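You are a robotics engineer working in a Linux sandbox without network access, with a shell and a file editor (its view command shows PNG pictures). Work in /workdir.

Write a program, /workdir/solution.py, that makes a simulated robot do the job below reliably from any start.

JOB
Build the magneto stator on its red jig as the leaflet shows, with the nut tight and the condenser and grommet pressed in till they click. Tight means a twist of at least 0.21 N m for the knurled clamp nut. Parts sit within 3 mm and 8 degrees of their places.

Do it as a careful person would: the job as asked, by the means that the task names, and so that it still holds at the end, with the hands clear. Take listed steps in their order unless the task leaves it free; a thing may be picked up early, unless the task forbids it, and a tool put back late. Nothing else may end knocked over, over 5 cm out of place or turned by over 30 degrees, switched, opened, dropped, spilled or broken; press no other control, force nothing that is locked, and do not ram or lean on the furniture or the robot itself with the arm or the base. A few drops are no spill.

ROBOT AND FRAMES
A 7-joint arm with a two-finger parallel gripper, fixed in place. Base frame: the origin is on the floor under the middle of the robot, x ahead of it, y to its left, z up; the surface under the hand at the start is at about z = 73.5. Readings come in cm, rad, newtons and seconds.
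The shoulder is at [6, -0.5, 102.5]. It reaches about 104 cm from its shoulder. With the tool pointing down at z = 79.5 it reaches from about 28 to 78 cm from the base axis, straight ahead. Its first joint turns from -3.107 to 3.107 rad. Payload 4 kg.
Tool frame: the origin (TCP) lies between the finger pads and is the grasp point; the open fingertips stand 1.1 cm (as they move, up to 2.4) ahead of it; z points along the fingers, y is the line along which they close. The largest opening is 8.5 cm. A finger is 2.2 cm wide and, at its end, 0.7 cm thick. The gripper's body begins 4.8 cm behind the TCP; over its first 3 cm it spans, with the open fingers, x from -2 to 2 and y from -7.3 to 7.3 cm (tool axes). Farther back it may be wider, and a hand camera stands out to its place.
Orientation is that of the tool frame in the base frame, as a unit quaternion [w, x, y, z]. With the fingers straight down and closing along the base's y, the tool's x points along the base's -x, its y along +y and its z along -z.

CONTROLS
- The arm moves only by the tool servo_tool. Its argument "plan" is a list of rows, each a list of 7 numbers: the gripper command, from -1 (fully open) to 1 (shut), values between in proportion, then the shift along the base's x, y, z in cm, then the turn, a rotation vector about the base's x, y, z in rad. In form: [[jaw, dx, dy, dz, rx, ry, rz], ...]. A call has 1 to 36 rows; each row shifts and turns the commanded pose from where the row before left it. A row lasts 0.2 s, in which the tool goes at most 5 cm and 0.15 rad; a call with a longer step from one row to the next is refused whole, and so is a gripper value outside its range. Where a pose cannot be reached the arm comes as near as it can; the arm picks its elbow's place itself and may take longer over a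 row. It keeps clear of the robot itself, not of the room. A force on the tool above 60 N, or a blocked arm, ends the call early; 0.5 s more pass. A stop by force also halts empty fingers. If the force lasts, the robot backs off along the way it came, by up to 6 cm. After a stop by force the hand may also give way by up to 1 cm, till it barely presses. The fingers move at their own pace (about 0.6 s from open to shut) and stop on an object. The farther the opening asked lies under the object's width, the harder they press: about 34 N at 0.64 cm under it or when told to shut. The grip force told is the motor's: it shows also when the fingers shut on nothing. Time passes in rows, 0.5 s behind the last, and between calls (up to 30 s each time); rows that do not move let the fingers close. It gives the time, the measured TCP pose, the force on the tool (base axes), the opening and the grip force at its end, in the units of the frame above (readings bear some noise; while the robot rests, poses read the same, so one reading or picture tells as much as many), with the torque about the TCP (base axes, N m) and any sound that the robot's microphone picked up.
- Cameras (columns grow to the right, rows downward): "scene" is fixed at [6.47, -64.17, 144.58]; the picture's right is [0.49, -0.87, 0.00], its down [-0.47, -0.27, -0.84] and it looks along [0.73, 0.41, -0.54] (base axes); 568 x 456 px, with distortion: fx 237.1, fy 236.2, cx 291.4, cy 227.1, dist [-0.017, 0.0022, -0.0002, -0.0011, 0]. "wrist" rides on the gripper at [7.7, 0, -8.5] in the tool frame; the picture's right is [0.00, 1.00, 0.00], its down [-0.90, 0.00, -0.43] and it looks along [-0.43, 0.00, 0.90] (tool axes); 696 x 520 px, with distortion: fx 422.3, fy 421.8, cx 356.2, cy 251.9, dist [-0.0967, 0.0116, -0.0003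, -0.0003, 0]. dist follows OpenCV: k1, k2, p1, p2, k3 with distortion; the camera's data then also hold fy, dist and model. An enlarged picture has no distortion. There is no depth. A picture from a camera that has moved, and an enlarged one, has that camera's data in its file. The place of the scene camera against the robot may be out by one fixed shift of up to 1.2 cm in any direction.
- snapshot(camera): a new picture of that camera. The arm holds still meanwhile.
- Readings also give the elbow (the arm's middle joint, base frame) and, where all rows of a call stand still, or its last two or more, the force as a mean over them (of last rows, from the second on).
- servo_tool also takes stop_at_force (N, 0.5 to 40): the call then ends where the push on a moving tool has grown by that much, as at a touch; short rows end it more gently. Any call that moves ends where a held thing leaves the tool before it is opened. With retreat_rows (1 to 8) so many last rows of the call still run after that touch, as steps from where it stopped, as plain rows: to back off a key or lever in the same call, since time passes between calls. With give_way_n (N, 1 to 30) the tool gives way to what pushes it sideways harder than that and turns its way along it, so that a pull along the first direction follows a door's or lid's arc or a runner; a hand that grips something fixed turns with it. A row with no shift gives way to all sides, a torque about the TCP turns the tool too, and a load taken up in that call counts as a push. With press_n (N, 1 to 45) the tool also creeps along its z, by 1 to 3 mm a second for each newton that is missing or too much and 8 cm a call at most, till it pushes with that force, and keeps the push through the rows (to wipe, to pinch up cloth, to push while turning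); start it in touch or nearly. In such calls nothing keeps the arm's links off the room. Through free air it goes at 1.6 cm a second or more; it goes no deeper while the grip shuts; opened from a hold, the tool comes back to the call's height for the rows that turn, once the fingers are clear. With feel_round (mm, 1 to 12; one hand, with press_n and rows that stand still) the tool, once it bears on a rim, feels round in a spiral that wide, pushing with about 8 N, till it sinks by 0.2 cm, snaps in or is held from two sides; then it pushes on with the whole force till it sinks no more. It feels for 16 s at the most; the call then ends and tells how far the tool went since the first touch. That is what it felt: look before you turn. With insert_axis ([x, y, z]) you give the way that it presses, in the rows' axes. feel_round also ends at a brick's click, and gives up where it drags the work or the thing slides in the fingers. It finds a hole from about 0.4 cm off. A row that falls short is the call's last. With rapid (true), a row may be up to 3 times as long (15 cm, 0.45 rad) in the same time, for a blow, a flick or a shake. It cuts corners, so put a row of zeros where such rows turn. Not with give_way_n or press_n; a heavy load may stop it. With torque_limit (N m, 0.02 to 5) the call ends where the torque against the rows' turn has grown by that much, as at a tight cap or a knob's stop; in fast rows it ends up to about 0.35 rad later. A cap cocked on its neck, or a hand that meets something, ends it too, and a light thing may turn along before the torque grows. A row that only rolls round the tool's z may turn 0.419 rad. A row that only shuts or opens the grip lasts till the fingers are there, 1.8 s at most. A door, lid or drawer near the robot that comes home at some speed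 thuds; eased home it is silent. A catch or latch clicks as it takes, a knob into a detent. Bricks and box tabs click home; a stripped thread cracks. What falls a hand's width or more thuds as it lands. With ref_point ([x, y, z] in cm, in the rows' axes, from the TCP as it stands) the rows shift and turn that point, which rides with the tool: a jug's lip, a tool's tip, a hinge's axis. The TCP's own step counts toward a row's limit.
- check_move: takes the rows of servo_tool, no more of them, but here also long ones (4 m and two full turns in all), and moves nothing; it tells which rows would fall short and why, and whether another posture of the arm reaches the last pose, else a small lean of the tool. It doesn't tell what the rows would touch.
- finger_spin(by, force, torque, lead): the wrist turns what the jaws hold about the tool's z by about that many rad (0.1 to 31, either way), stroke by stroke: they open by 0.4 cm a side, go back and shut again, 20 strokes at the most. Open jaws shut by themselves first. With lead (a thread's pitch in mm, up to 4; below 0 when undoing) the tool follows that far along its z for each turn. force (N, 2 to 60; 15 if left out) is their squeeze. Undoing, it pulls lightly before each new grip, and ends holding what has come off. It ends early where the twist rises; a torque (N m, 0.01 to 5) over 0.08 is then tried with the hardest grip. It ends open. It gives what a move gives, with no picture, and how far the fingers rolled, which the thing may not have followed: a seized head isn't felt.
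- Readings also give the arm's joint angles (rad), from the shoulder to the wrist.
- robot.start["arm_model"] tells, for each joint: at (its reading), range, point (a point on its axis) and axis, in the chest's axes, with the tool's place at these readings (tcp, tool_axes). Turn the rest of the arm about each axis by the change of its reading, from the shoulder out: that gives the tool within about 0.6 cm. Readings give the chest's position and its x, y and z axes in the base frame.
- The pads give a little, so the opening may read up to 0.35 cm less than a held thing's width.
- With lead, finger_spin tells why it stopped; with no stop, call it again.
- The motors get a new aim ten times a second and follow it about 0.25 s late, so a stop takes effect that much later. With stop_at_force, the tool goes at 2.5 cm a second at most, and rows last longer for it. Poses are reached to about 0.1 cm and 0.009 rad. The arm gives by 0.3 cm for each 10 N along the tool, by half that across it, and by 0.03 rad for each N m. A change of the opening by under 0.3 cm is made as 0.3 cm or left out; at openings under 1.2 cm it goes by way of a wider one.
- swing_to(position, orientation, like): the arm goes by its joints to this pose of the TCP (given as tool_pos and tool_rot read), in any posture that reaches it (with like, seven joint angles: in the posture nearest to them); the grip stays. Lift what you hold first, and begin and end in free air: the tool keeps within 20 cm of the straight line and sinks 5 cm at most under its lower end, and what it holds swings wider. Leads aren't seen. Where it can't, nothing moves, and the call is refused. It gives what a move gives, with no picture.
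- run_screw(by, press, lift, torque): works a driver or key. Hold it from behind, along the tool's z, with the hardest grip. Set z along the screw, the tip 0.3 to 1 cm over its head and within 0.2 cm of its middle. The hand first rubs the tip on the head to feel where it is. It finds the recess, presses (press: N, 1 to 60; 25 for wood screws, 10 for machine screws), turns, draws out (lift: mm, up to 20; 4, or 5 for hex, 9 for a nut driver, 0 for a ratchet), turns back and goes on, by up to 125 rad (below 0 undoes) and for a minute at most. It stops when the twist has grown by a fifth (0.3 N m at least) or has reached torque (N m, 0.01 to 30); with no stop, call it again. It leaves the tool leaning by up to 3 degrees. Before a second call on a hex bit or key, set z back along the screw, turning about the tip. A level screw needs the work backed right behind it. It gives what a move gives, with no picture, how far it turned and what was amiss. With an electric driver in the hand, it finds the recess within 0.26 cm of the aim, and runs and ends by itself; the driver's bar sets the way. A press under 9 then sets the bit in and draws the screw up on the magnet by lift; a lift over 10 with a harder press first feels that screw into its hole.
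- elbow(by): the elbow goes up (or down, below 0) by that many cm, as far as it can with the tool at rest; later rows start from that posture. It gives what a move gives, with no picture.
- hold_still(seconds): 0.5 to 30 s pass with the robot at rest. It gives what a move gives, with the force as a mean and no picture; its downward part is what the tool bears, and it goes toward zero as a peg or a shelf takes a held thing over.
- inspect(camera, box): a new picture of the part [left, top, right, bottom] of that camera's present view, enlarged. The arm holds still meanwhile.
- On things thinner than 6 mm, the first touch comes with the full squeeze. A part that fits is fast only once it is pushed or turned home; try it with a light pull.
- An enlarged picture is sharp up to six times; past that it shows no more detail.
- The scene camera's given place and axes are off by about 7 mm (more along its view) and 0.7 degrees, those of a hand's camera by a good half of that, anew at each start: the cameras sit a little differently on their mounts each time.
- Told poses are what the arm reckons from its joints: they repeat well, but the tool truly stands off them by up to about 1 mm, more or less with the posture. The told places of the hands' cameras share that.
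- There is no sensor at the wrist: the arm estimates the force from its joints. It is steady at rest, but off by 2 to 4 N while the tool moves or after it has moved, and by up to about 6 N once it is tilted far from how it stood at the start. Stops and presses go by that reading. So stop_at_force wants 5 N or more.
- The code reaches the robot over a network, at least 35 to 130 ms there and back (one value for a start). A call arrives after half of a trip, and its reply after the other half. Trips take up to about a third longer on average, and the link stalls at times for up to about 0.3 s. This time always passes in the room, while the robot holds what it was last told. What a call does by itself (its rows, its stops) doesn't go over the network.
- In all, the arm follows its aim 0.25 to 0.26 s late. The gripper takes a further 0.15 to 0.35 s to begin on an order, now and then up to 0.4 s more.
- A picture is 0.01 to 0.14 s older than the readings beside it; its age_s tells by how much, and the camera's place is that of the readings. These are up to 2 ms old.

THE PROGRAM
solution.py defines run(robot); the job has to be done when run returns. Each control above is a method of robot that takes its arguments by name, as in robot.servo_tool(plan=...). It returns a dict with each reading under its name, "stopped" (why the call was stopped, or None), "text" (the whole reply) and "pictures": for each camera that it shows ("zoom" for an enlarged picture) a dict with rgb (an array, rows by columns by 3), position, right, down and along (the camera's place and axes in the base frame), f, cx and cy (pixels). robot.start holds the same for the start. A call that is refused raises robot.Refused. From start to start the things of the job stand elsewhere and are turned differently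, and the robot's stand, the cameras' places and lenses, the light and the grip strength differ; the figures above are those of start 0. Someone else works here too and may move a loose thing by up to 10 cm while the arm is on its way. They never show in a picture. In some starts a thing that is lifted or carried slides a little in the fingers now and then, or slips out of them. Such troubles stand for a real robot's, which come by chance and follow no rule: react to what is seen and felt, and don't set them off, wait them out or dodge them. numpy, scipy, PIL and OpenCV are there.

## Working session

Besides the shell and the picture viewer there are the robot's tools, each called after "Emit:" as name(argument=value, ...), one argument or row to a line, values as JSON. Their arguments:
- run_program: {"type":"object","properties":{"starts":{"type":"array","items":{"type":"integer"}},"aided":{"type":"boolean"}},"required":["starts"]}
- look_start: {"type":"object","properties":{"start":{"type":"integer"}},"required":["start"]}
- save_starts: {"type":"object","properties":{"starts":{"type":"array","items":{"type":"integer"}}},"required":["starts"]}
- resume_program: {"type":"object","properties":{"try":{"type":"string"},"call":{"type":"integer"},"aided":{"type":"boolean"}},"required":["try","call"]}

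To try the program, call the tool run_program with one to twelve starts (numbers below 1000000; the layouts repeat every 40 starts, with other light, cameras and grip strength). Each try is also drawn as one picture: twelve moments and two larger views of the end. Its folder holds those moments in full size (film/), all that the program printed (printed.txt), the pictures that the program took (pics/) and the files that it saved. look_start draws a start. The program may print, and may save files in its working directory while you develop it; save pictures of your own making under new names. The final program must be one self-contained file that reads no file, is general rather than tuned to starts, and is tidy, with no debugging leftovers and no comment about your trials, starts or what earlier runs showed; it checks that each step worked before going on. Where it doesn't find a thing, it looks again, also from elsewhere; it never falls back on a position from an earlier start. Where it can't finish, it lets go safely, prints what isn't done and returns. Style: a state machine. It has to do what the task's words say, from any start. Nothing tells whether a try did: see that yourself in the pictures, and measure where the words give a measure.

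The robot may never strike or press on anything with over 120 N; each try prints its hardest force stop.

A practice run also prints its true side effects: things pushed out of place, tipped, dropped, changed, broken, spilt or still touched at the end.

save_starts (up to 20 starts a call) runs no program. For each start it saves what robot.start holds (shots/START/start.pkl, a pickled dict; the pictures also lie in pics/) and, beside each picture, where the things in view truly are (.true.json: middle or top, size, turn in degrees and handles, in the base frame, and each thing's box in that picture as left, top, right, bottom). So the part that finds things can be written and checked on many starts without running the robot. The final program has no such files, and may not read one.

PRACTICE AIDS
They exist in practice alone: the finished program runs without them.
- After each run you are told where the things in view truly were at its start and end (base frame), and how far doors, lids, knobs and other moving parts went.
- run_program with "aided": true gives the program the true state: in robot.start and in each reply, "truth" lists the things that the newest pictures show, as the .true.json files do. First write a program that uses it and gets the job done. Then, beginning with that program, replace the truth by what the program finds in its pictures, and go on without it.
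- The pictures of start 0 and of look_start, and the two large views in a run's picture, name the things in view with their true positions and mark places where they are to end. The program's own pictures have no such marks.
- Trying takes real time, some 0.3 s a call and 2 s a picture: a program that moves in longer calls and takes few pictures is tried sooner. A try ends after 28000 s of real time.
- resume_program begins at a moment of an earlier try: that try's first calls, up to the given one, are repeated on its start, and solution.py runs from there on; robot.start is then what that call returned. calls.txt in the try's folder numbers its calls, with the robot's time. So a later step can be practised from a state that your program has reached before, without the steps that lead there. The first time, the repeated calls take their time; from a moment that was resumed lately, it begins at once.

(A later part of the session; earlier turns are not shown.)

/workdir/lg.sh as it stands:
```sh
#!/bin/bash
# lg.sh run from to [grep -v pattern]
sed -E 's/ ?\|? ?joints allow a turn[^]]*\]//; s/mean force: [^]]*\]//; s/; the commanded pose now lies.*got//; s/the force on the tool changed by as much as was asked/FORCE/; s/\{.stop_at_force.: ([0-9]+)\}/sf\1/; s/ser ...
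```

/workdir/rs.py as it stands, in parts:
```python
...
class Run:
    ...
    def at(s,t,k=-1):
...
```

View /workdir/v/a.png

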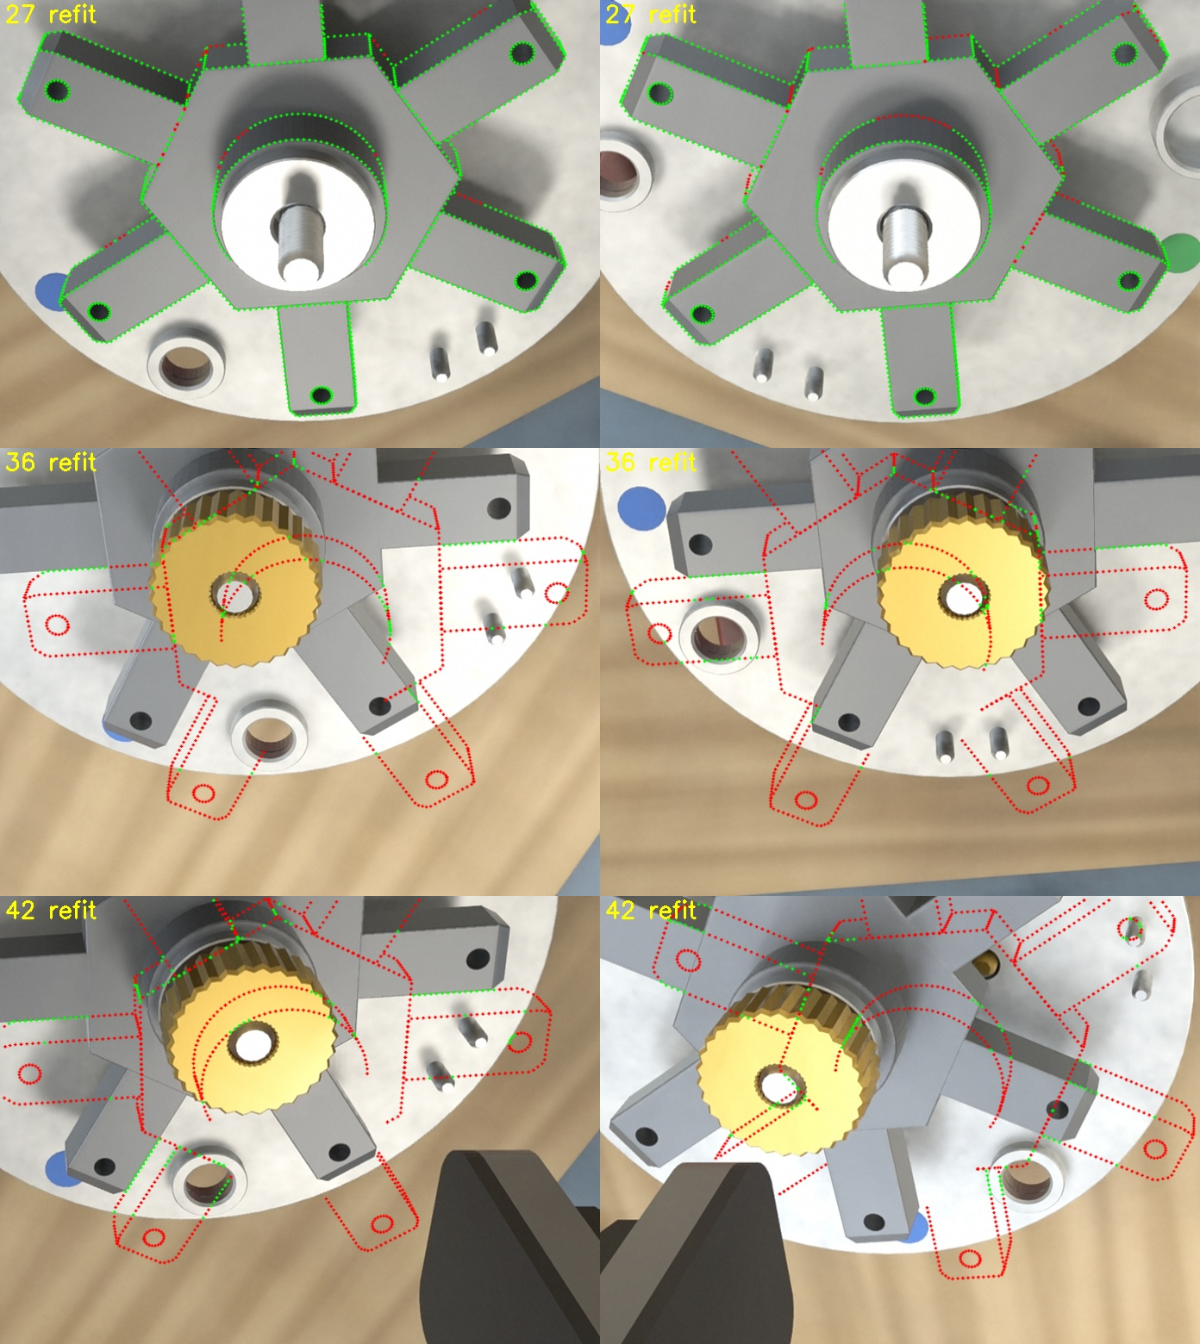

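```bash
cd /workdir && cat rs.py; cat src/20_things.py
```

```text
"""Replay of a run's state.pkl: R=Run('013_start4'); R.view(n); B,arm,S=R.at(t)"""
from dev import *
import time
KN={k.name:k for k in KINDS}
class Run:
    def __init__(s,r):
        s.r=r; d=pickle.load(open(f'runs/{r}/state.pkl','rb')); s.states=d['states']; s.views={v[0]:v for v in d['views']}
        s.files=sorted(glob.glob(f'runs/{r}/pics/*zoom.png'),key=lambda f:int(os.path.basename(f).split('_')[0])); s.start=int(r.split('start')[1])
    def view(s,n):
        _,t,pose,tool,w=s.views[n]; return View(loadpic(s.files[n-1]),pose,tool,w)
    def at(s,t,k=-1):
        S=[x for x in s.states if x['t']<=t+0.06]; S=[x for x in S if x['t']==S[-1]['t']][k]
        B=Bench.__new__(Bench); B.jig=Part(Kind('jig',JIG,[],[]),S['jig']); B.colour=S['colour']; B.leaflet=S['leaflet']
        full=leaflet_steps(B.jig); B.seats=[]; i=0
        for name,at,filled in S['seats']:
            while full[i].kind.name!=name: i+=1
            full[i].at,full[i].filled=at,filled; B.seats.append(full[i]); i+=1
        B.rack=[Seat(PEG,Seat(Kind('rack',FIXTURES,[],[]),B.jig,shift(),0),at,1.25,.7,tilt=MOST_TILT) for at in RACK_HOLES]
        B.loose=[Part(KN[n],T) for n,T in S['loose']]; B.lumps=[Part(KN[n],T) for n,T in S['lumps']]
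        class FR: start=pickle.load(open('shots/0/start.pkl','rb'))
        arm=Arm(FR); arm.pose=arm.aim=S['tool']; arm.roll=S['roll']
        S=dict(S); S['seat']=None if S['seat'] is None else B.seats[S['seat']]
        if S['part']: S['part']=next((p for p in B.loose if np.allclose(p.pose,S['part'][1])),Part(KN[S['part'][0]],S['part'][1]))
        if S['grip']: S['grip']=Grip(KN[S['grip'][0]],*S['grip'][1:])
        return B,arm,S
def desc(B,p): return '%s %s t%.0f s%.1f/%.2f'%(p.kind.name,apply(inv(B.jig.pose),p.middle).round(1),np.degrees(np.arccos(np.clip(p.pose[2,2],-1,1))),p.score,p.support)


# ---------------------------------------------------------------- the things of the job (cm)

def disc(stuff, r, rings, at=None, holes=(), edged=True):
    return Loft(stuff, circle(r), rings, at, holes, edged)


def box(stuff, a, b, rings, at=None, r=0.0, holes=(), edged=True):
    return Loft(stuff, rect(a, b, r), rings, at, holes, edged)


def hex_hole(top, edged=True):
    return Loft(None, hexagon(1.85), [0, top], edged=edged)


# The jig's frame: on the post's axis, on top of the grey disc, with the white triangle at -x.
TABLE_TOP = 73.5
BOARD_Z, TABLE_Z, STUD_TOP, RIM = -3.2, -4.2, 5.2, 7.2
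TRIANGLE = shift(-4.62, 0, -1.2)
GROMMET_SEAT, CONDENSER_SEAT = shift(-3.0, 5.196), shift(3.0, -5.196)
POLES = [rot_z(PI / 6 + k * PI / 3) for k in range(6)]
ALONG_X = rot_y(PI / 2)

JIG = Model([box('red', 11.17, 11.17, [-3.0, -1.22], r=1.2),
             disc('iron', 3.6, [-1.22, 0]),
             Loft('steel', hexagon(1.8), [0, 2.45, (3.18, 0.44)]),
             disc('steel', 0.4, [3.18, 5.0, (STUD_TOP, 0.09)]),
             disc('brass', 0.245, [0, 0.4, (0.58, 0.08)], shift(-2.8))], 0.15,
            marks=[((np.radians([0, 120, 240]), np.full(3, 0.43)), TRIANGLE)])


BOARD = Model([box('board', 27, 64, [TABLE_Z, BOARD_Z], shift(2))], 0.5)
RACK_HOLES = [shift(5, -11 - 3.6 * k, -2.85) for k in range(6)]
FIXTURES = Model([box('beech', 2.18, 20.17, [BOARD_Z, -1.6], shift(5, -20),
                      holes=[disc(None, 0.245, [0, 1.25], at) for at in RACK_HOLES]),
                  box('beech', 2.2, 2.2, [BOARD_Z, -2.3], shift(11.5, -28.5)),
                  box('beech', 2.0, 2.0, [BOARD_Z, -2.4], shift(-6.5, 27.5))], 0.3)

ROOM_ALOFT = disc(None, RIM, [0, 2.5]).verts.reshape(-1, 3)

# Room that the test rig, its leads and the rag take up beside the board.
CLUTTER = Model([box(None, 30, 22, [TABLE_Z, -2.8], shift(22.5, -49.2)),
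                 box(None, 28, 20, [TABLE_Z, 3], shift(22.5, -50.5)),
                 box(None, 12, 21, [TABLE_Z, 22], shift(32, -49.5)),
                 box(None, 24, 18, [TABLE_Z, -2], shift(-4, -51)),
                 box(None, 28, 21, [TABLE_Z, 8], shift(1, 48.5))], 30)

# The leaflet's frame: on the table, in the middle of its lower edge; it leans back along x.
LEAFLET = Model([box('paper', 0.02, 42, [0, 30], shift(z=0.33) @ rot_y(0.52))], 0.4)
LEAFLET_STAND = Model([box('paper', 20, 42.4, [-0.2, 30.2], shift(-0.15, 0, 0.33) @ rot_y(0.52) @ shift(10))], 9)


def plate_model():
    pins = [shift(-6.12, y) for y in (-0.6, 0.6)] + [shift(6.12, y) for y in (-0.9, 0.9)]
    holes = [hex_hole(0.3, False), disc(None, 0.37, [0, 0.3], shift(-2.8)),
             disc(None, 0.53, [0, 0.3], GROMMET_SEAT, edged=False)]
    return Model([disc('alu', RIM, [0, 0.3], holes=holes),
                  disc('alu', 1.8, [0.3, 1.2], holes=[hex_hole(1.2)]),
                  disc('alu', 0.83, [0.3, 0.6], GROMMET_SEAT, [disc(None, 0.53, [0, 0.6], GROMMET_SEAT)]),
                  disc('alu', 1.04, [0.3, 0.97], CONDENSER_SEAT, [disc(None, 0.87, [0.3, 0.97], CONDENSER_SEAT)]),
                  *[disc('steel', 0.185, [0.3, 1.0, (1.15, 0.07)], at) for at in pins],
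                  disc('blue', 0.5, [0.3, 0.305], shift(0, 6.4)),
                  disc('green', 0.5, [0.3, 0.305], shift(0, -6.4))], 0.15)


def core_model():
    poles = [box('iron', 1.0, 1.39, [2.65, 5.22, (5.51, 0.13)], at @ shift(z=0.5) @ ALONG_X,
                 holes=[disc(None, 0.215, [0, 1], at @ shift(4.91))]) for at in POLES]
    return Model([Loft('iron', hexagon(5.3), [0, 1], holes=[hex_hole(1, False)]),
                  disc('iron', 1.6, [1, 2], holes=[hex_hole(2)]), *poles], 0.12)


def coil_model(wire):
    bore, tunnel = (box(None, 1.11, 1.51, [-0.75, 0.75], ALONG_X, edged=e) for e in (True, False))
    return Model([box('black', 2.18, 2.78, [-0.75, -0.66], ALONG_X, 0.43, [bore]),
                  box('black', 2.18, 2.78, [0.66, 0.75], ALONG_X, 0.43, [tunnel]),
                  box(wire, 2.0, 2.6, [-0.66, 0.66], ALONG_X, 0.5, [tunnel], edged=False)])


def block_model(stuff, length, height, r, pitch, top):
    holes = [disc(None, 0.233, [0, height], shift(0, y)) for y in (-pitch, pitch)]
    return Model([box(stuff, 1.29, length, [0, height], r=r, holes=holes), top], 0.07)


def pinch(z, width, a, b, turn=np.eye(4)):
    """Two faces to hold: a tool frame between them, their distance and their half sizes in it."""
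    return shift(z=z) @ turn @ rot_y(PI), width, a, b


class Kind:
    """A kind of part; its z axis points up when it is built in.

    rests: (the part's axis that points down, quarter turns from upright) for each way it can lie;
    same: turns about its middle that leave it the same, besides any about z for a round part;
    body: the number of the loft that the fingers hold.
    """

    def __init__(self, name, model, pinches, rests, same=(), is_round=False, body=0):
        self.name, self.model, self.pinches, self.is_round = name, model, pinches, is_round
        self.same = [turned(np.eye(4), turn, model.middle) for turn in [(0, 0, 0), *same]]
        self.rests, self.body = rests, model.lofts[body]
        self.is_wide = model.radius > 4

    def ways_to_lie(self, down):
        """All of its rests; a round part is rolled so that its side faces along down."""
        spin = rot_z(np.arctan2(down[1], down[0]) * self.is_round)
        ways = [((spin @ same)[:3, :3] @ axis, flips) for axis, flips in self.rests for same in self.same]
        return [way for k, way in enumerate(ways) if all(way[0] @ axis < 0.9 for axis, _ in ways[:k])]

    def rest_near(self, down):
        return max(self.ways_to_lie(down), key=lambda way: way[0] @ down)


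UPRIGHT, ON_SIDE, ON_END, INVERTED = (-EZ, 0), (EX, 1), (EY, 1), (EZ, 2)
LEANING = unit(np.array([0.86, 0, -0.51]))
HALF_TURNS = PI * np.eye(3)
ACROSS_X, ACROSS_Z = rot_z(PI / 2), rot_x(PI / 2)

PLATE = Kind('back plate', plate_model(), [pinch(0.75, 3.6, 0, 0.45)], [UPRIGHT], body=1)
CORE = Kind('core', core_model(), [pinch(1.5, 3.2, 0, 0.5)], [UPRIGHT],
            [k * PI / 3 * EZ for k in range(1, 6)], body=1)
WASHER = Kind('washer', Model([disc('steel', 1.39, [0, 0.4], holes=[disc(None, 0.48, [0, 0.4])])]),
              [pinch(0.2, 2.78, 0, 0.2)], [UPRIGHT], HALF_TURNS[:1], True)
NUT = Kind('nut', Model([disc('brass', 1.465, [(0.3, 0.06), 0.37, 1.34, (1.4, 0.06)],
                              holes=[disc(None, 0.43, [0.3, 1.4])]),
                         disc('brass', 1.01, [0, 0.3], holes=[disc(None, 0.52, [0, 0.3])])]),
           [pinch(0.87, 3.0, 0, 0.5), pinch(0.7, 1.4, 0.75, 0.75, ACROSS_Z)],
           [UPRIGHT, ON_SIDE, INVERTED], is_round=True)
BLUE_COIL, GREEN_COIL, COPPER_COIL = COILS = [
    Kind(wire + ' coil', coil_model(wire),
         [pinch(0, 2.8, 0.72, 0.75), pinch(0, 1.5, 1.2, 1.0, ACROSS_X), pinch(0, 2.2, 0.72, 1.05, ACROSS_Z)],
         [UPRIGHT, ON_SIDE, ON_END], HALF_TURNS, body=2) for wire in ('blue', 'green', 'copper')]
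PEG = Kind('peg', Model([disc('white', 0.2, [(0, 0.04), 0.1, 1.25]),
                         disc('white', 0.6, [1.25, 2.08, (2.2, 0.07)])], 0.07),
           [pinch(1.7, 1.2, 0, 0.43), pinch(1.1, 2.2, 0.15, 0.15, ACROSS_Z)], [UPRIGHT, ON_SIDE, INVERTED], is_round=True, body=1)
TERMINAL = Kind('terminal block',
                block_model('yellow', 2.39, 1.3, 0.2, 0.6, box('brass', 0.8, 0.1, [1.3, 1.9])),
                [pinch(0.65, 1.29, 1.0, 0.62, ACROSS_X), pinch(0.65, 2.39, 0.45, 0.62),
                 pinch(0.95, 1.9, 0.4, 0.2, ACROSS_Z)],
                [UPRIGHT, ON_SIDE, ON_END], HALF_TURNS[2:])
PICKUP = Kind('pickup', block_model('black', 2.79, 1.4, 0.3, 0.9, disc('steel', 0.3, [1.4, 1.48])),
              [pinch(0.7, 1.29, 1.1, 0.67, ACROSS_X), pinch(0.7, 2.79, 0.35, 0.67),
               pinch(0.74, 1.48, 0.3, 0.3, ACROSS_Z)],
              [UPRIGHT, ON_SIDE, ON_END, INVERTED], HALF_TURNS[2:])
GROMMET = Kind('grommet', Model([disc('black', 0.5, [(0, 0.09), 0.18, 0.63]),
                                 disc('black', 0.85, [(0.63, 0.09), 0.75, 1.45, (1.55, 0.09)],
                                      holes=[disc(None, 0.25, [0.9, 1.55])])], 0.07),
               [pinch(1.1, 1.7, 0, 0.35), pinch(0.775, 1.55, 0.3, 0.3, ACROSS_Z)],
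               [UPRIGHT, ON_SIDE, INVERTED], is_round=True, body=1)
CONDENSER = Kind('condenser', Model([disc('chrome', 0.8, [(0, 0.12), 0.1, 2.48, (2.58, 0.12)]),
                                     disc('red', 0.65, [2.58, 2.63]),
                                     disc('brass', 0.15, [2.63, 3.0])], 0.08),
                 [pinch(1.7, 1.6, 0, 0.75), pinch(1.5, 3.0, 0.2, 0.2, ACROSS_Z)], [UPRIGHT, ON_SIDE], is_round=True)
KINDS = [PLATE, CORE, WASHER, NUT, *COILS, PEG, TERMINAL, PICKUP, GROMMET, CONDENSER]


class Part:
    """A part and its pose. One found in pictures also has a score for the find, the share of its
    edges that showed, the number of views, and the kinds that it might be as well."""

    score, support, views, rivals = np.inf, 1.0, 2, ()

    def __init__(self, kind, pose):
        self.kind, self.pose = kind, pose

    @property
    def middle(self):
        return apply(self.pose, self.kind.model.middle)

    @property
    def flips(self):
        """The quarter turns that it takes to set the part upright."""
        return self.kind.rest_near(-self.pose[2, :3])[1]

    @property
    def solid(self):
        return self.kind.model, self.pose

    def takes_in(self, point):
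        point = apply(inv(self.pose), point)
        return min(loft.distance(point) for loft in self.kind.model.lofts) < 0.3

    def like(self, pose):
        """Of the poses in which the part looks as it does now, the one nearest to the given one."""
        options = [self.pose @ same for same in self.kind.same]
        if self.kind.is_round:
            spins = [(inv(T) @ pose)[:2, :2] for T in options]
            options = [T @ rot_z(np.arctan2(s[1, 0] - s[0, 1], s[0, 0] + s[1, 1]))
                       for T, s in zip(options, spins)]
        return min(options, key=lambda T: gap(T, pose)[1])

    def miss(self, pose):
        """How far the part's middle and its axes are from that pose."""
        return norm(self.middle - apply(pose, self.kind.model.middle)), gap(self.like(pose), pose)[1]


class Seat(Part):
    """A part's place on its carrier.

    The part goes in along way (in its own axes) and is engaged for the last run of it. It is let
    go with spare left to go, where the fingers have no room for the rest; the hand may lean by
    tilt. A seat is tried once its part has been put in, locked once that has clicked or is
    tight, and filled once it has been checked.
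    """

    def __init__(self, kind, carrier, at, run, spare=0.0, way=-EZ, tilt=0.2):
        self.kind, self.carrier, self.at = kind, carrier, at
        self.tried = self.locked = self.filled = False
        self.run, self.spare, self.own_way, self.tilt = run, spare, way, tilt

    @property
    def pose(self):
        return self.carrier.pose @ self.at

    @pose.setter
    def pose(self, pose):
        self.at = inv(self.carrier.pose) @ pose

    @property
    def way(self):
        return self.pose[:3, :3] @ self.own_way

    def short(self, part):
        """How far the part still has to go in."""
        return (self.middle - part.middle) @ self.way

    def aside(self, part):
        return norm(part.middle - self.middle + self.short(part) * self.way)

    def engages(self, part):
        """Whether the part is somewhere on its way in."""
        return self.short(part) < self.run + 0.3 and self.aside(part) < 0.8

    def takes(self, part):
        """Whether the part is far enough in to be let go."""
        return self.short(part) < min(self.spare + 0.45, self.run - 0.25) and self.aside(part) < 0.3


def leaflet_steps(jig):
    """The seats in the order in which the leaflet fills them."""
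    plate = Seat(PLATE, jig, shift(), STUD_TOP, tilt=0.4)
    core = Seat(CORE, jig, shift(z=1.2), STUD_TOP - 1.2, tilt=0.4)
    coils = zip([BLUE_COIL, GREEN_COIL] + 4 * [COPPER_COIL], [POLES[k] for k in (1, 4, 0, 2, 3, 5)])
    return [plate, core, Seat(WASHER, core, shift(z=2.0), 2.0, 0.2),
            Seat(NUT, core, shift(z=2.4), 1.6, 0.7, tilt=0.03),
            *[Seat(kind, core, pole @ shift(3.4, 0, 0.5), 2.85, 1.3, -EX) for kind, pole in coils],
            *[Seat(PEG, core, pole @ shift(4.91, 0, -0.25), 1.25, 0.35) for pole in POLES],
            Seat(TERMINAL, plate, shift(-6.12, 0, 0.3), 0.9),
            Seat(PICKUP, plate, shift(6.12, 0, 0.3), 0.9),
            Seat(GROMMET, plate, GROMMET_SEAT @ shift(z=-0.03), 0.63),
            Seat(CONDENSER, plate, CONDENSER_SEAT @ shift(z=0.3), 0.6)]


# ---------------------------------------------------------------- the hand, in the tool's frame

OPEN = 8.5
CAMERA = frame((7.69, 0, -8.48), (0, -0.4448, 0)) @ rot_z(PI / 2)


def tip(width):
    """How far the fingertips stand ahead of the TCP at this opening."""
    return np.sqrt(5.715 ** 2 - (width / 2 - 0.5) ** 2) - 3.2


def finger_frames(width):
    """For each finger: the middle of its tip's inner edge, with y pointing outward."""
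    return [rot_z(a) @ shift(0, width / 2, tip(width)) for a in (0, PI)]


def finger_model():
    ang = np.r_[np.arange(9) * PI / 8, 1.5 * PI]
    outline = ang, np.r_[np.abs(np.cos(ang[:9])) * 0.68 - np.sin(ang[:9]) * 0.4 + 0.4, 3.74]
    across = rot_x(PI / 2)
    return Model([Loft('black', outline, [-0.155, 0], across),
                  Loft('pad', outline, [-0.667, -0.155], across),
                  box('black', 1.3, 0.72, [-5, -1.1, (-0.6, 0.1)], shift(0, 1.02), edged=False),
                  box('black', 3.9, 2.9, [-9, -3.9], shift(0, 1.6), edged=False)], 0.08)


FINGER = finger_model()


def shell(xs, ys, zs, pitch):
    """Points on the faces of a box."""
    axes = [np.linspace(a, b, int(np.ceil((b - a) / pitch)) + 1) for a, b in (xs, ys, zs)]
    pts = np.stack(np.meshgrid(*axes), -1).reshape(-1, 3)
    return pts[((pts == pts.min(0)) | (pts == pts.max(0))).any(1)]


HAND_BODY = np.vstack([shell((-2, 2), (-7.2, 7.2), (-8.5, -4.8), 1.4),
                       shell((-5.5, 3.9), (-2, 2), (-10.5, -6.5), 1.4),
                       shell((6.6, 9.6), (-1.4, 1.4), (-11, -8.1), 1.4),
                       shell((3.5, 9.6), (-3, 3), (-14, -11), 1.5),
                       *[np.c_[r * np.cos(np.arange(16) * PI / 8), r * np.sin(np.arange(16) * PI / 8), [z] * 16]
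                         for r, z in [(3.9, -8), (3.9, -10), *[(4.8, z) for z in range(-12, -38, -3)]]]])


@lru_cache(maxsize=64)
def finger_points(width, play):
    """Points on the room that the fingers take up from this opening to one wider by play a side."""
    back = [(x, np.interp(z, (0.5, 1.1, 4.9), (1.15, 1.4, 3.15)) + play, -z)
            for x in (-0.7, -0.35, 0, 0.35, 0.7) for z in np.arange(0.5, 5, 0.3)]
    pts = np.vstack([shell((-1.1, 1.1), (0.05, 0.72 + play), (-1.6, 0), 0.45),
                     shell((-1.1, 1.1), (0.05, 0.72 + play), (-3.8, -2.1), 0.75), back,
                     shell((-1.95, 1.95), (0.2, 3 + play), (-5, -3.9), 1.1)])
    return np.vstack([apply(at, pts) for at in finger_frames(width)])
```

```bash
cd /workdir && cat src/00_head.py src/10_geo.py src/40_see.py
```

```text
import math
from collections import Counter
from contextlib import suppress
from functools import cached_property, lru_cache
from itertools import product

import cv2
import numpy as np
from scipy.ndimage import gaussian_filter
from scipy.spatial.transform import Rotation

PI = np.pi
cv2.setNumThreads(1)
# ---------------------------------------------------------------- frames (4 x 4, cm and rad)

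EX, EY, EZ = np.eye(3)


def frame(pos=(0, 0, 0), turn=(0, 0, 0)):
    T = np.eye(4)
    T[:3, :3] = cv2.Rodrigues(np.array(turn, float))[0]
    T[:3, 3] = pos
    return T


def shift(x=0.0, y=0.0, z=0.0):
    return frame((x, y, z))


def rot_x(a):
    return frame(turn=(a, 0, 0))


def rot_y(a):
    return frame(turn=(0, a, 0))


def rot_z(a):
    return frame(turn=(0, 0, a))


SPINS = [rot_z(k * PI / 12) for k in range(24)]


def inv(T):
    return np.linalg.inv(T)


def apply(T, pts):
    return np.asarray(pts, float) @ T[:3, :3].T + T[:3, 3]


def turn_of(T):
    return Rotation.from_matrix(T[:3, :3]).as_rotvec()


def moved(T, by):
    return frame(by) @ T


def turned(T, turn, about=None):
    """T turned by a rotation vector in outer axes, about a point (its origin if left out)."""
    about = T[:3, 3] if about is None else np.asarray(about)
    return frame(about, turn) @ frame(-about) @ T


def norm(v):
    return np.linalg.norm(v, axis=-1)


def unit(v):
    return v / np.maximum(norm(v), 1e-12)[..., None]


def cross(a, b):
    return np.array([a[1] * b[2] - a[2] * b[1], a[2] * b[0] - a[0] * b[2], a[0] * b[1] - a[1] * b[0]])


def wrap(a):
    return (a + PI) % (2 * PI) - PI


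def turn_between(a, b):
    """The shortest rotation vector that takes direction a to direction b."""
    axis = np.cross(a, b)
    if norm(axis) < 1e-9:
        axis = np.cross(a, EX if abs(a[0]) < 0.9 else EY)
    return unit(axis) * np.arctan2(norm(np.cross(a, b)), np.dot(a, b))


def stepped(pose, step):
    return pose @ frame(step[:3], step[3:])


def step_between(a, b):
    change = inv(a) @ b
    return np.r_[change[:3, 3], turn_of(change)]


def gap(A, B):
    """Distance and angle between two frames."""
    return norm(A[:3, 3] - B[:3, 3]), norm(turn_of(inv(A) @ B))


# ---------------------------------------------------------------- solid models

def circle(r, n=None):
    """An outline: the directions of its sides' normals and their distances from the middle."""
    n = n or (64 if r > 3 else 32 if r > 0.5 else 20)
    return np.arange(n) * 2 * PI / n, np.full(n, r * (1 - (PI / n) ** 2 / 6))


def hexagon(flats):
    return (np.arange(6) + 0.5) * PI / 3, np.full(6, flats / 2)


def rect(a, b, r=0.0):
    ang = np.arange(20 if r else 4) * 2 * PI / (20 if r else 4)
    return ang, np.abs(np.cos(ang)) * (a / 2 - r) + np.abs(np.sin(ang)) * (b / 2 - r) + r


class Loft:
    """A convex solid: an outline swept along z through rings (z, inset), less convex holes."""

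    def __init__(self, stuff, outline, rings, at=None, holes=(), edged=True):
        self.stuff, self.holes, self.edged = stuff, holes, edged
        at = np.eye(4) if at is None else at
        rings = np.array([r if isinstance(r, tuple) else (r, 0.0) for r in rings], float)
        ang, dist = outline
        side = np.c_[np.cos(ang), np.sin(ang)]
        pairs = np.stack([np.roll(side, 1, 0), side], 1)
        verts = []
        for z, inset in rings:
            xy = np.linalg.solve(pairs, (np.c_[np.roll(dist, 1), dist] - inset)[..., None])[..., 0]
            verts.append(np.c_[xy, np.full(len(xy), z)])
        bands = [unit(np.c_[side * dz, np.full(len(side), di)]) for dz, di in np.diff(rings, axis=0)]
        self.verts = apply(at, np.array(verts))
        self.bands = np.array(bands) @ at[:3, :3].T
        self.axis = at[:3, 2]
        self.normals = np.vstack([*self.bands, -self.axis, self.axis])
        corners = self.verts.reshape(-1, 3)
        self.offsets = (corners @ self.normals.T).max(0)
        self.middle = (corners.min(0) + corners.max(0)) / 2
        self.radius = norm(corners - self.middle).max()

    def edges(self):
        """Rows of both ends of each edge and the normals of the two faces that meet there."""
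        cap = np.tile(self.axis, (self.verts.shape[1], 1))
        faces = [-cap, *self.bands, cap]
        rows = [np.hstack([v, np.roll(v, -1, 0), faces[k], faces[k + 1]])
                for k, v in enumerate(self.verts)]
        rows += [np.hstack([self.verts[k], self.verts[k + 1], np.roll(b, 1, 0), b])
                 for k, b in enumerate(self.bands)]
        return np.vstack(rows)

    def span(self, eye, rays, grow=0.0):
        """Where each ray from the eye enters and leaves the convex hull."""
        speed = rays @ self.normals.T
        speed[np.abs(speed) < 1e-9] = 1e-9
        t = (self.offsets + grow - self.normals @ eye) / speed
        return np.where(speed < 0, t, -1e9).max(1), np.where(speed > 0, t, 1e9).min(1)

    def hit(self, eye, rays, shrink=0.0):
        """How far along each unit ray the solid is met (inf: it is missed)."""
        out = np.full(len(rays), np.inf)
        to = self.middle - eye
        near = np.flatnonzero(to @ to - (rays @ to) ** 2 < self.radius ** 2)
        if len(near):
            first, last = self.span(eye, rays[near], -shrink)
            for hole in self.holes:
                begin, end = hole.span(eye, rays[near], shrink + 1e-4)
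                first = np.where((begin <= first) & (first < end), end, first)
            out[near] = np.where((first < last) & (first > 0), first, np.inf)
        return out

    def distance(self, pts):
        """A lower bound of each point's distance from the convex hull, below 0 inside it."""
        return (pts @ self.normals.T - self.offsets).max(-1)


class Model:
    """A rigid thing made of lofts, with points sampled along its edges."""

    def __init__(self, lofts, pitch=0.1, marks=()):
        self.lofts = lofts
        self.corners = np.vstack([s.verts.reshape(-1, 3) for s in lofts])
        self.middle = (self.corners.min(0) + self.corners.max(0)) / 2
        self.radius = norm(self.corners - self.middle).max()
        rows = [s.edges() for s in lofts if s.edged]
        rows += [h.edges() for s in lofts for h in s.holes if h.edged]
        for outline, at in marks:
            flat = Loft(None, outline, [-1, 0], at).edges()
            rows.append(flat[len(outline[0]):2 * len(outline[0])])
        a, b, left, right = np.split(np.vstack(rows), 4, axis=1)
        count = np.ceil(norm(b - a) / pitch - 0.013).astype(int)
        k = np.repeat(np.arange(len(a)), count)
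        part = (np.concatenate([np.arange(n) for n in count]) + 0.5) / count[k]
        self.pts = a[k] + (b - a)[k] * part[:, None]
        self.along = unit(b - a)[k]
        self.length = norm(b - a)[k] / count[k]
        self.left, self.right = left[k], right[k]
        self.sharp = (self.left * self.right).sum(1) < np.cos(np.radians(28))

    def cast(self, eye, rays, shrink=0.0):
        """Depth of each ray's first hit, and the number of the loft that it meets."""
        depth = np.array([s.hit(eye, rays, shrink) for s in self.lofts])
        return depth.min(0), depth.argmin(0)

    @cached_property
    def skin(self):
        """Evenly spread surface points: places, normals, areas and the numbers of their lofts."""
        rng, hits = np.random.default_rng(0), []
        for way in unit(rng.standard_normal((60, 3))):
            spots = np.cross(way, rng.standard_normal((250, 3)))
            spots = unit(spots) * np.sqrt(rng.random((250, 1))) * self.radius
            eye = self.middle + way * 200
            rays = unit(self.middle + spots - eye)
            depth, loft = self.cast(eye, rays)
            met = np.isfinite(depth)
            hits.append(np.c_[eye + rays[met] * depth[met, None], loft[met]])
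        hits, rows = np.vstack(hits), []
        for k, loft in enumerate(self.lofts):
            pts = hits[hits[:, 3] == k, :3]
            pts = pts[loft.distance(pts) > -0.01]
            away, owner, chosen = np.full(len(pts), np.inf), np.zeros(len(pts), int), []
            for n in range(min(len(pts), 6 + 150 * len(pts) // len(hits))):
                chosen.append(pts[away.argmax()])
                new = norm(pts - chosen[-1])
                owner[new < away], away = n, np.minimum(away, new)
            for point, count in zip(chosen, np.bincount(owner) * max(1, 0.03 * len(hits) / (len(pts) + 1))):
                normal = loft.normals[(loft.normals @ point - loft.offsets).argmax()]
                rows.append([*point, *normal, count * 4 * PI * self.radius ** 2 / (60 * 250), k])
        rows = np.array(rows, np.float32)
        return rows[:, :3], rows[:, 3:6], rows[:, 6], rows[:, 7].astype(int)

    def hides(self, eye, pts, margin=0.0):
        """Which points lie behind this thing, as seen from the eye."""
        to = pts - eye
        return self.cast(eye, unit(to), 0.004 - margin)[0] < norm(to) - 0.02

    def seen_edges(self, eye):
        """Numbers of the edge points that show: creases and the silhouette."""
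        to = eye - self.pts
        rim = ((to * self.left).sum(1) > 0) != ((to * self.right).sum(1) > 0)
        idx = np.flatnonzero(self.sharp | rim)
        return idx[~self.hides(eye, self.pts[idx])]


# ---------------------------------------------------------------- pictures and edge fitting

def camera_pose(picture):
    axes = np.array([picture['right'], picture['down'], picture['along']], float).T
    return frame(picture['position'], Rotation.from_matrix(axes).as_rotvec())


def sample(image, uv):
    """The image's values at pixel places of shape (rows, columns, 2)."""
    uv = uv.astype(np.float32)
    return cv2.remap(image, uv[..., 0], uv[..., 1], cv2.INTER_LINEAR, borderMode=cv2.BORDER_REPLICATE)


class View:
    """A picture without distortion, with the camera's pose and the hand's as it was taken."""

    def __init__(self, picture, pose, tool=None, width=OPEN):
        self.rgb, self.f = picture['rgb'], picture['f']
        self.centre = np.array([picture['cx'], picture['cy']])
        self.size = np.array(self.rgb.shape[1::-1])
        self.pose, self.tool, self.width = pose, tool, width

    @cached_property
    def smooth(self):
        return cv2.GaussianBlur(self.rgb.astype(np.float32), (0, 0), 1.0)

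    @property
    def eye(self):
        return self.pose[:3, 3]

    def fingers(self):
        return [(FINGER, self.tool @ at) for at in finger_frames(self.width)]

    def pixels(self, pts):
        q = apply(inv(self.pose), pts)
        return q[..., :2] / np.maximum(q[..., 2:], 0.1) * self.f + self.centre

    def rays(self, uv):
        flat = (np.asarray(uv, float) - self.centre) / self.f
        return unit(np.concatenate([flat, np.ones_like(flat[..., :1])], -1)) @ self.pose[:3, :3].T

    def ground(self, uv, z):
        """Where the rays through these pixels meet the level z."""
        rays = self.rays(uv)
        return self.eye + rays * (z - self.eye[2]) / np.minimum(rays[..., 2:], -1e-3)

    def inside(self, uv, margin=3):
        return ((uv > margin) & (uv < self.size - 1 - margin)).all(-1)

    def scale(self, point):
        """Pixels for each cm at that point."""
        return self.f / max((point - self.eye) @ self.pose[:3, 2], 9.0)

    def clear(self, pts, others, margin=0.03):
        """Which points are in the picture and not behind one of the (model, pose) pairs."""
        free = self.inside(self.pixels(pts))
        for model, pose in others:
            back = inv(pose)
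            free[free] = ~model.hides(apply(back, self.eye), apply(back, pts[free]), margin)
        return free


class Edges:
    """The picture's edges within reach (pixels) of a model's, sought along their normals."""

    def __init__(self, view, model, pose, reach, others):
        idx = model.seen_edges(apply(inv(pose), view.eye))
        idx = idx[view.clear(apply(pose, model.pts[idx]), others)]
        self.idx, p = idx, model.pts[idx]
        A = inv(view.pose) @ pose
        q, run = apply(A, p), model.along[idx] @ A[:3, :3].T
        flat, zoom = q[:, :2] / q[:, 2:], view.f / q[:, 2:]
        tangent = (run[:, :2] - flat * run[:, 2:]) * zoom
        self.length = model.length[idx] * norm(tangent) / zoom[:, 0]
        self.weight = np.minimum(model.length[idx] * norm(tangent) / 8, 1)
        tangent = unit(tangent)
        normal = np.c_[-tangent[:, 1], tangent[:, 0]]
        pull = (np.c_[normal, -(normal * flat).sum(1)] * zoom) @ A[:3, :3]
        self.jacobian = np.c_[pull, np.cross(p, pull)]
        self.uv = flat * view.f + view.centre
        self.offset, self.strength = self.search(view.smooth, self.uv, normal, tangent, reach)

    @staticmethod
    def search(image, uv, normal, tangent, reach):
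        """Places and strengths (0 to 1) of the steps in each profile."""
        if not len(uv):
            return np.zeros((0, 1)), np.zeros((0, 1))
        steps = np.arange(-int(reach) - 2, int(reach) + 3.0)
        line = uv[:, None] + normal[:, None] * steps[:, None]
        profile = sum(sample(image, line + tangent[:, None] * s) for s in (-1.5, 0, 1.5)) / 3
        change = (profile[:, 2:] - profile[:, :-2]) / 2
        slope, contrast = norm(change), norm(change / (profile[:, 1:-1] + 20))[:, 1:-1]
        before, here, after = slope[:, :-2], slope[:, 1:-1], slope[:, 2:]
        bulge = np.maximum(2 * here - before - after, 1e-9)
        sharp = np.maximum(contrast - 0.015, 0) * ((here > before) & (here >= after))
        return steps[2:-2] + np.clip((after - before) / (2 * bulge), -0.5, 0.5), sharp / (sharp + 0.05)

    def match(self, step, spread):
        miss = self.offset - (self.jacobian @ step)[:, None]
        score = self.strength * np.exp(-0.5 * (miss / spread) ** 2)
        best = np.arange(len(score)), score.argmax(1)
        return self.offset[best], score[best]

    def votes(self, steps, spread):
        """How well the edges match after each of many steps."""
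        some = slice(None, None, len(self.uv) // 200 + 1)
        count = self.strength.shape[1]
        near = np.exp(-0.5 * (np.subtract.outer(np.arange(count), np.arange(count)) / spread) ** 2)
        table = (np.float32(self.strength[some, :, None]) * np.float32(near)).max(1, initial=0)
        table = np.pad(table, ((0, 0), (1, 1))) * self.weight[some, None] * some.step
        at = np.clip(self.jacobian[some] @ steps.T + count // 2 + 1.5, 0, count + 1).astype(int)
        return np.take_along_axis(table, at, 1).sum(0)

    def terms(self, step, spread):
        """Normal equations for the model's shift and turn, in its own axes."""
        offset, score = self.match(step, spread)
        weighted = self.jacobian.T * (self.weight * score / max(spread, 1) ** 2)
        return weighted @ self.jacobian, weighted @ offset


def carried(T):
    """Maps a small shift and turn in T's outer axes to the same in its own axes."""
    back = inv(T)
    R = back[:3, :3]
    return np.block([[R, np.cross(back[:3, 3], R.T).T], [np.zeros((3, 3)), R]])


def trust(pose, about, shifts, turns):
    """How firmly a pose is held, given its spread along and round the axes of the frame about."""
    to = carried(inv(pose) @ about)
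    spread = np.r_[np.broadcast_to(shifts, 3), np.broadcast_to(turns, 3)]
    return to.T @ np.diag(spread ** -2.0) @ to


def best_step(sights, held, home, wide):
    """The step that draws the edges onto the pictures', against the pull (held, home) of the guess.

    A sight is (edges, reach in pixels, map from the step to its model's own step). A wide
    search first lets a cloud of trial steps close in on the best match.
    """
    step = np.zeros(len(held))
    if wide:
        rng, root = np.random.default_rng(0), np.linalg.cholesky(inv(held))
        best = step[None]
        for size, blur in ((1.0, 0.12), (0.4, 0.08), (0.15, 0.05), (0.06, 0.03)):
            steps = best[rng.integers(len(best), size=700)]
            steps = np.vstack([best, steps + size * rng.standard_normal(steps.shape) @ root.T])
            votes = sum(e.votes(steps @ chain.T, max(reach * blur, 1.2)) for e, reach, chain in sights)
            best = steps[np.argsort(-votes + 0.5 * ((steps @ held) * steps).sum(1))[:int(4 + 30 * size)]]
        step = best[0]
    for part in (0.08, 0.05) if wide else (0.5, 0.35, 0.25, 0.17):
        matrix, vector = held, home
        for edges, reach, chain in sights:
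            a, b = edges.terms(chain @ step, max(reach * part, 1.2))
            matrix, vector = matrix + chain.T @ a @ chain, vector + chain.T @ b
        step = np.linalg.solve(matrix, vector)
    return step


class Fit:
    """A model's pose, drawn onto the edges in some views from a guess that is off by up to reach."""

    def __init__(self, views, model, pose, reach, others=(), held=None):
        guess, middle = pose, pose @ frame(model.middle)
        held = trust(pose, middle, reach / 2, reach / 2 / model.radius) if held is None else held
        scales = [v.scale(middle[:3, 3]) for v in views]
        while True:
            pixels = reach * max(scales)
            sights = [(Edges(v, model, pose, max(reach * s, 3), [*v.fingers(), *others]),
                       max(reach * s, 3), np.eye(6)) for v, s in zip(views, scales)]
            wide = pixels > 8 and pose is guess
            step = best_step(sights, held, held @ step_between(pose, guess), wide)
            pose, reach = stepped(pose, step), reach / (4 if wide else 2.5)
            if pixels <= 4:
                break
        self.pose, self.edges = pose, [sight[0] for sight in sights]
        self.scores = [e.match(step, 1.5)[1] for e in self.edges]
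        length, score = np.concatenate([e.length for e in self.edges]), np.concatenate(self.scores)
        self.seen = length.sum()
        self.support = (length * (score > 0.15)).sum() / max(self.seen, 1e-6)


class Eyes:
    """The hand's camera: takes enlarged pictures and knows where it truly sits on the hand."""

    def __init__(self, arm):
        self.arm, self.lens = arm, arm.robot.start['pictures']['wrist']
        self.mount = CAMERA

    def snap(self, point=None, radius=0.0):
        """A view that takes in the radius round the point, or all that the camera sees."""
        size = np.array(self.lens['rgb'].shape[1::-1], float)
        middle, half = size / 2, size / 2
        if point is not None:
            q = apply(inv(self.arm.pose @ self.mount), point)
            flat = q[:2] / q[2]
            middle = flat * (1 + self.lens['dist'][0] * (flat @ flat)) * self.lens['f']
            half = half * np.clip(radius / q[2] * self.lens['f'] / half[1], 1 / 6, 1)
            middle = np.clip(middle + (self.lens['cx'], self.lens['cy']), half, size - half)
        box = [int(round(v)) for v in (*(middle - half), *(middle + half))]
        picture = self.arm.robot.inspect(camera='wrist', box=box)['pictures']['zoom']
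        tool = frame(self.arm.pose[:3, 3], turn_of(camera_pose(picture) @ inv(CAMERA)))
        return View(picture, tool @ self.mount, tool, self.arm.width)

    def viewpoint(self, point, yaw, distance, slant, side=0.0):
        """The tool pose that sees the point from that distance, slant from above and off to one side."""
        eye = point + distance * apply(rot_z(yaw), unit(np.array([-np.sin(slant), side, np.cos(slant)])))
        tool = upright((0, 0, 0), yaw) @ rot_y(-max(slant - 0.55, 0))
        return moved(tool, eye - (tool @ self.mount)[:3, 3])

    def calibrate(self, views, finger_views, jig):
        """Finds the camera's mount from views of the jig and the fingers; returns the jig's pose."""
        held = np.diag(np.r_[[0.4] * 3, [0.008] * 3, [2] * 3, 0.002, 0.002, 0.2] ** -2.0)
        matrix, vector = held.copy(), np.zeros(12)
        for view in views:
            alone = Fit([view], JIG, jig, 1.5, held=trust(jig, jig, 0.6, (0.012, 0.012, 0.04)))
            chain = np.c_[-carried(inv(view.pose) @ jig), np.eye(6)]
            weighted = chain.T @ trust(jig, jig, 0.06, 0.005) * alone.support ** 4
            matrix, vector = matrix + weighted @ chain, vector + weighted @ step_between(jig, alone.pose)
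        step = np.linalg.solve(matrix, vector)
        jig = self.remount(step, jig, views + finger_views)

        def sights(things, reach):
            return [(Edges(v, model, pose, max(reach * v.scale(pose[:3, 3]), 3), others),
                     max(reach * v.scale(pose[:3, 3]), 3),
                     np.c_[-carried(inv(v.pose) @ pose), np.eye(6) * (model is JIG)])
                    for v, model, pose, others in things]

        fingers = [(v, *finger, ()) for v in finger_views for finger in v.fingers()]
        loose = matrix / 9
        jig = self.remount(best_step(sights(fingers, 0.45), loose, np.zeros(12), True), jig,
                           views + finger_views)
        for reach in (0.15, 0.08, 0.04, 0.03):
            home = held @ np.r_[step_between(self.mount, CAMERA), 0, 0, 0, -jig[2, 1], jig[2, 0], 0]
            both = sights([(v, JIG, jig, v.fingers()) for v in views], 2 * reach)
            both += sights(fingers, min(reach, 0.05))
            jig = self.remount(best_step(both, held, home, False), jig, views + finger_views)
        return jig

    def remount(self, step, jig, views):
        self.mount = stepped(self.mount, step[:6])
        for view in views:
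            view.pose = view.tool @ self.mount
        return stepped(jig, step[6:])
```

```bash
cd /workdir && cat > q23.py <<'E'
from rs import *
R=Run('026_start71'); B,arm,S=R.at(459.1)
import json
print(os.listdir('runs/026_start71'))
im=cv2.imread('runs/026_start71/fit/036.jpg'); print(im.shape)
# intrinsics unknown (pics gone): draw the direction of jig +y / +x in the picture from the camera's axes
for n in (47,48):
    _,t,pose,tool,w=R.views[n]
    print(n,t,'jig +y in picture (right,down):',(pose[:3,:2].T@B.jig.pose[:3,1]).round(2))
E
python3 q23.py; ./lg.sh 026_start71 560 915 | grep -E "study stator|study nut" | cut -c1-120
```

```text
['state.pkl', 'log.txt', 'calls.txt', 'solution.py', 'fit', 'printed.txt', 'film.png']
(520, 1392, 3)
47 461.0 jig +y in picture (right,down): [-0.42  0.82]
48 464.0 jig +y in picture (right,down): [-1.    0.09]
 588.3 study stator nut [ 1.6 -1.3 4.3] t0 s40/0.95
 596.6 study stator nut [ 1.6 -1.3 4.3] t0 s46/0.94
 635.9 study stator nut [ 1.5 -1.2 4.4] t0 s30/0.92
 643.6 study stator nut [ 1.5 -1.2 4.4] t0 s45/0.94
 697.5 study stator nut [ 1.2 -1.4 4.4] t0 s32/0.91
 703.6 study stator nut [ 1.2 -1.4 4.4] t0 s46/0.95
 752.6 study stator nut [ 1.2 -1.4 4.4] t0 s36/0.95
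 760.5 study stator nut [ 1.2 -1.4 4.4] t0 s46/0.95
 806.0 study stator nut [ 1.2 -1.4 4.4] t0 s42/0.89
 814.9 study stator nut [ 1.2 -1.4 4.4] t0 s44/0.94
 862.0 study stator nut [ 1.2 -1.4 4.4] t0 s44/0.96
 872.1 study stator nut [ 1.2 -1.4 4.4] t0 s42/0.92
```

```bash
cd /workdir && cp solution.py solution_026.py && cp -r src src_026 && cat > solution.py <<'E'
import numpy as np
def show(tag,r):
    print(tag,r['time_s'],np.round(r['tool_pos'],2),'w',r['grip_width'],'q',np.round(r['joint angles'],2),'elbow',r['elbow'],r['stopped'],r.get('fingers rolled'),r.get('strokes'))
def run(robot):
    show('start',robot.start)
    r=robot.finger_spin(by=31,force=20,torque=0.35,lead=1.25)
    show('spin',r); print(r['text'][-500:])
    robot.snapshot(camera='wrist')
E
```

```text
(no output)
```

Emit:
resume_program(
  try="026_start71",
  call=133,
)

```text
start 71: the program ran to its end; ended at 425 s after 2 calls; force stops 0; side effects: none; picture: runs/027_start71/film.png
truly, at the start (base frame, cm): stator back plate middle [65.0, 30.5, 75.1], turned -90.0 degrees; six pole core middle [47.5, 23.8, 75.5], turned -61.0 degrees; thick clamp washer middle [51.5, 34.5, 75.5], turned -90.0 degrees; green charge coil middle [48.9, -3.1, 75.6], turned 33.0 degrees; white locking peg middle [58.7, -9.0, 75.6], turned -11.0 degrees; copper lighting coil middle [43.0, 5.3, 74.9], turned -70.0 degrees; white locking peg middle [42.5, 12.3, 74.6], turned -155.0 degrees; copper lighting coil middle [52.1, -22.1, 75.6], turned -145.0 degrees; white locking peg middle [65.8, -8.2, 75.6], turned -31.0 degrees; blue battery coil middle [68.9, -27.0, 74.6], turned 22.0 degrees; white locking peg middle [66.7, -12.6, 75.6], turned -111.0 degrees; copper lighting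 coil middle [57.0, -12.5, 75.6], turned -90.0 degrees; white locking peg middle [54.8, -27.0, 74.6], turned -20.0 degrees; copper lighting coil middle [76.1, -17.8, 74.3], turned -68.0 degrees; white locking peg middle [70.8, -21.1, 75.6], turned 1.0 degrees; black pulse pickup middle [70.7, 15.0, 75.3], turned 7.0 degrees
truly, at the end (base frame, cm): stator back plate middle [58.0, 7.0, 78.3], turned -90.0 degrees; six pole core middle [58.0, 7.0, 79.9], turned -90.0 degrees; thick clamp washer middle [58.1, 7.0, 81.1], turned -123.0 degrees; green charge coil middle [48.9, -3.1, 75.6], turned 33.0 degrees; white locking peg middle [58.7, -9.0, 75.6], turned -11.0 degrees; copper lighting coil middle [43.0, 5.3, 74.9], turned -70.0 degrees; white locking peg middle [42.5, 12.3, 74.6], turned -155.0 degrees; copper lighting coil middle [52.1, -22.1, 75.6], turned -145.0 degrees; blue battery coil middle [68.9, -27.0, 74.6], turned 22.0 degrees; copper lighting coil middle [57.0, -12.5, 75.6], turned -90.0 degrees; white locking peg middle [54.8, -27.0, 74.6], turned -20.0 degrees; copper lighting coil middle [76.1, -17.8, 74.3], turned -68.0 degrees; black pulse pickup middle [70.7, 15.0, 75.3], turned 7.0 degrees; yellow terminal block middle [75.6, -13.1, 74.7], turned -178.0 degrees; knurled clamp nut middle [58.0, 7.0, 82.0], turned -20.0 degrees; silver condenser middle [71.0, -2.5, 75.3], turned -137.0 degrees
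start 355.9 [58.04  7.08 84.04] w 4.44 q [ 0.6   0.84  0.84  1.54 -0.68  1.08 -2.93] elbow [32.49, 17.4, 130.21] None None None
spin 425.4 [58.05  7.02 83.93] w 4.49 q [ 0.68  0.9   0.99  1.55 -0.8   1.13 -3.06] elbow [32.41, 20.2, 128.31] None 9.285 7
time_s: 425.4
tool_pos: [58.05, 7.02, 83.93]
tool_rot: [0.006, 0.202, 0.979, -0.004]
contact_force: [-1.6, 0.1, -0.1]
mean force: [-1.68, 0.2, -0.06]
moment: [0.07, -0.3, 0.05]
grip_width: 4.49
finger_force: 0.0
joint angles: [0.679, 0.899, 0.993, 1.548, -0.799, 1.133, -3.061]
elbow: [32.41, 20.2, 128.31]
chest position: [0.0, 0.01, 102.46]
chest axes: [[1.0, 0.0, 0.0], [0.0, 1.0, 0.0], [0.0, 0.0, 1.0]]
fingers rolled: 9.285
strokes: 7
```

```bash
cd /workdir && cat > solution.py <<'E'
import numpy as np
def show(tag,r):
    print(tag,r['time_s'],np.round(r['tool_pos'],2),'w',r['grip_width'],'q',np.round(r['joint angles'],2)[[0,2,6]],'e',r['elbow'][2],r['stopped'],r.get('fingers rolled'),r.get('strokes'))
def run(robot):
    r=robot.start; show('start',r)
    jaw=1-2*4.4/8.5
    for by,q in ((2.5,1.3),(4.5,2.3),(5,1.3),(5,1.3)):
        a=q-r['joint angles'][6]; n=int(abs(a)/0.4)+1
        r=robot.servo_tool(plan=[[jaw,0,0,0,0,0,a/n]]*n); show('back',r)
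        r=robot.finger_spin(by=by,force=20,torque=0.35,lead=1.25); show('spin',r)
        if r['stopped']: break
E
```

```text
(no output)
```

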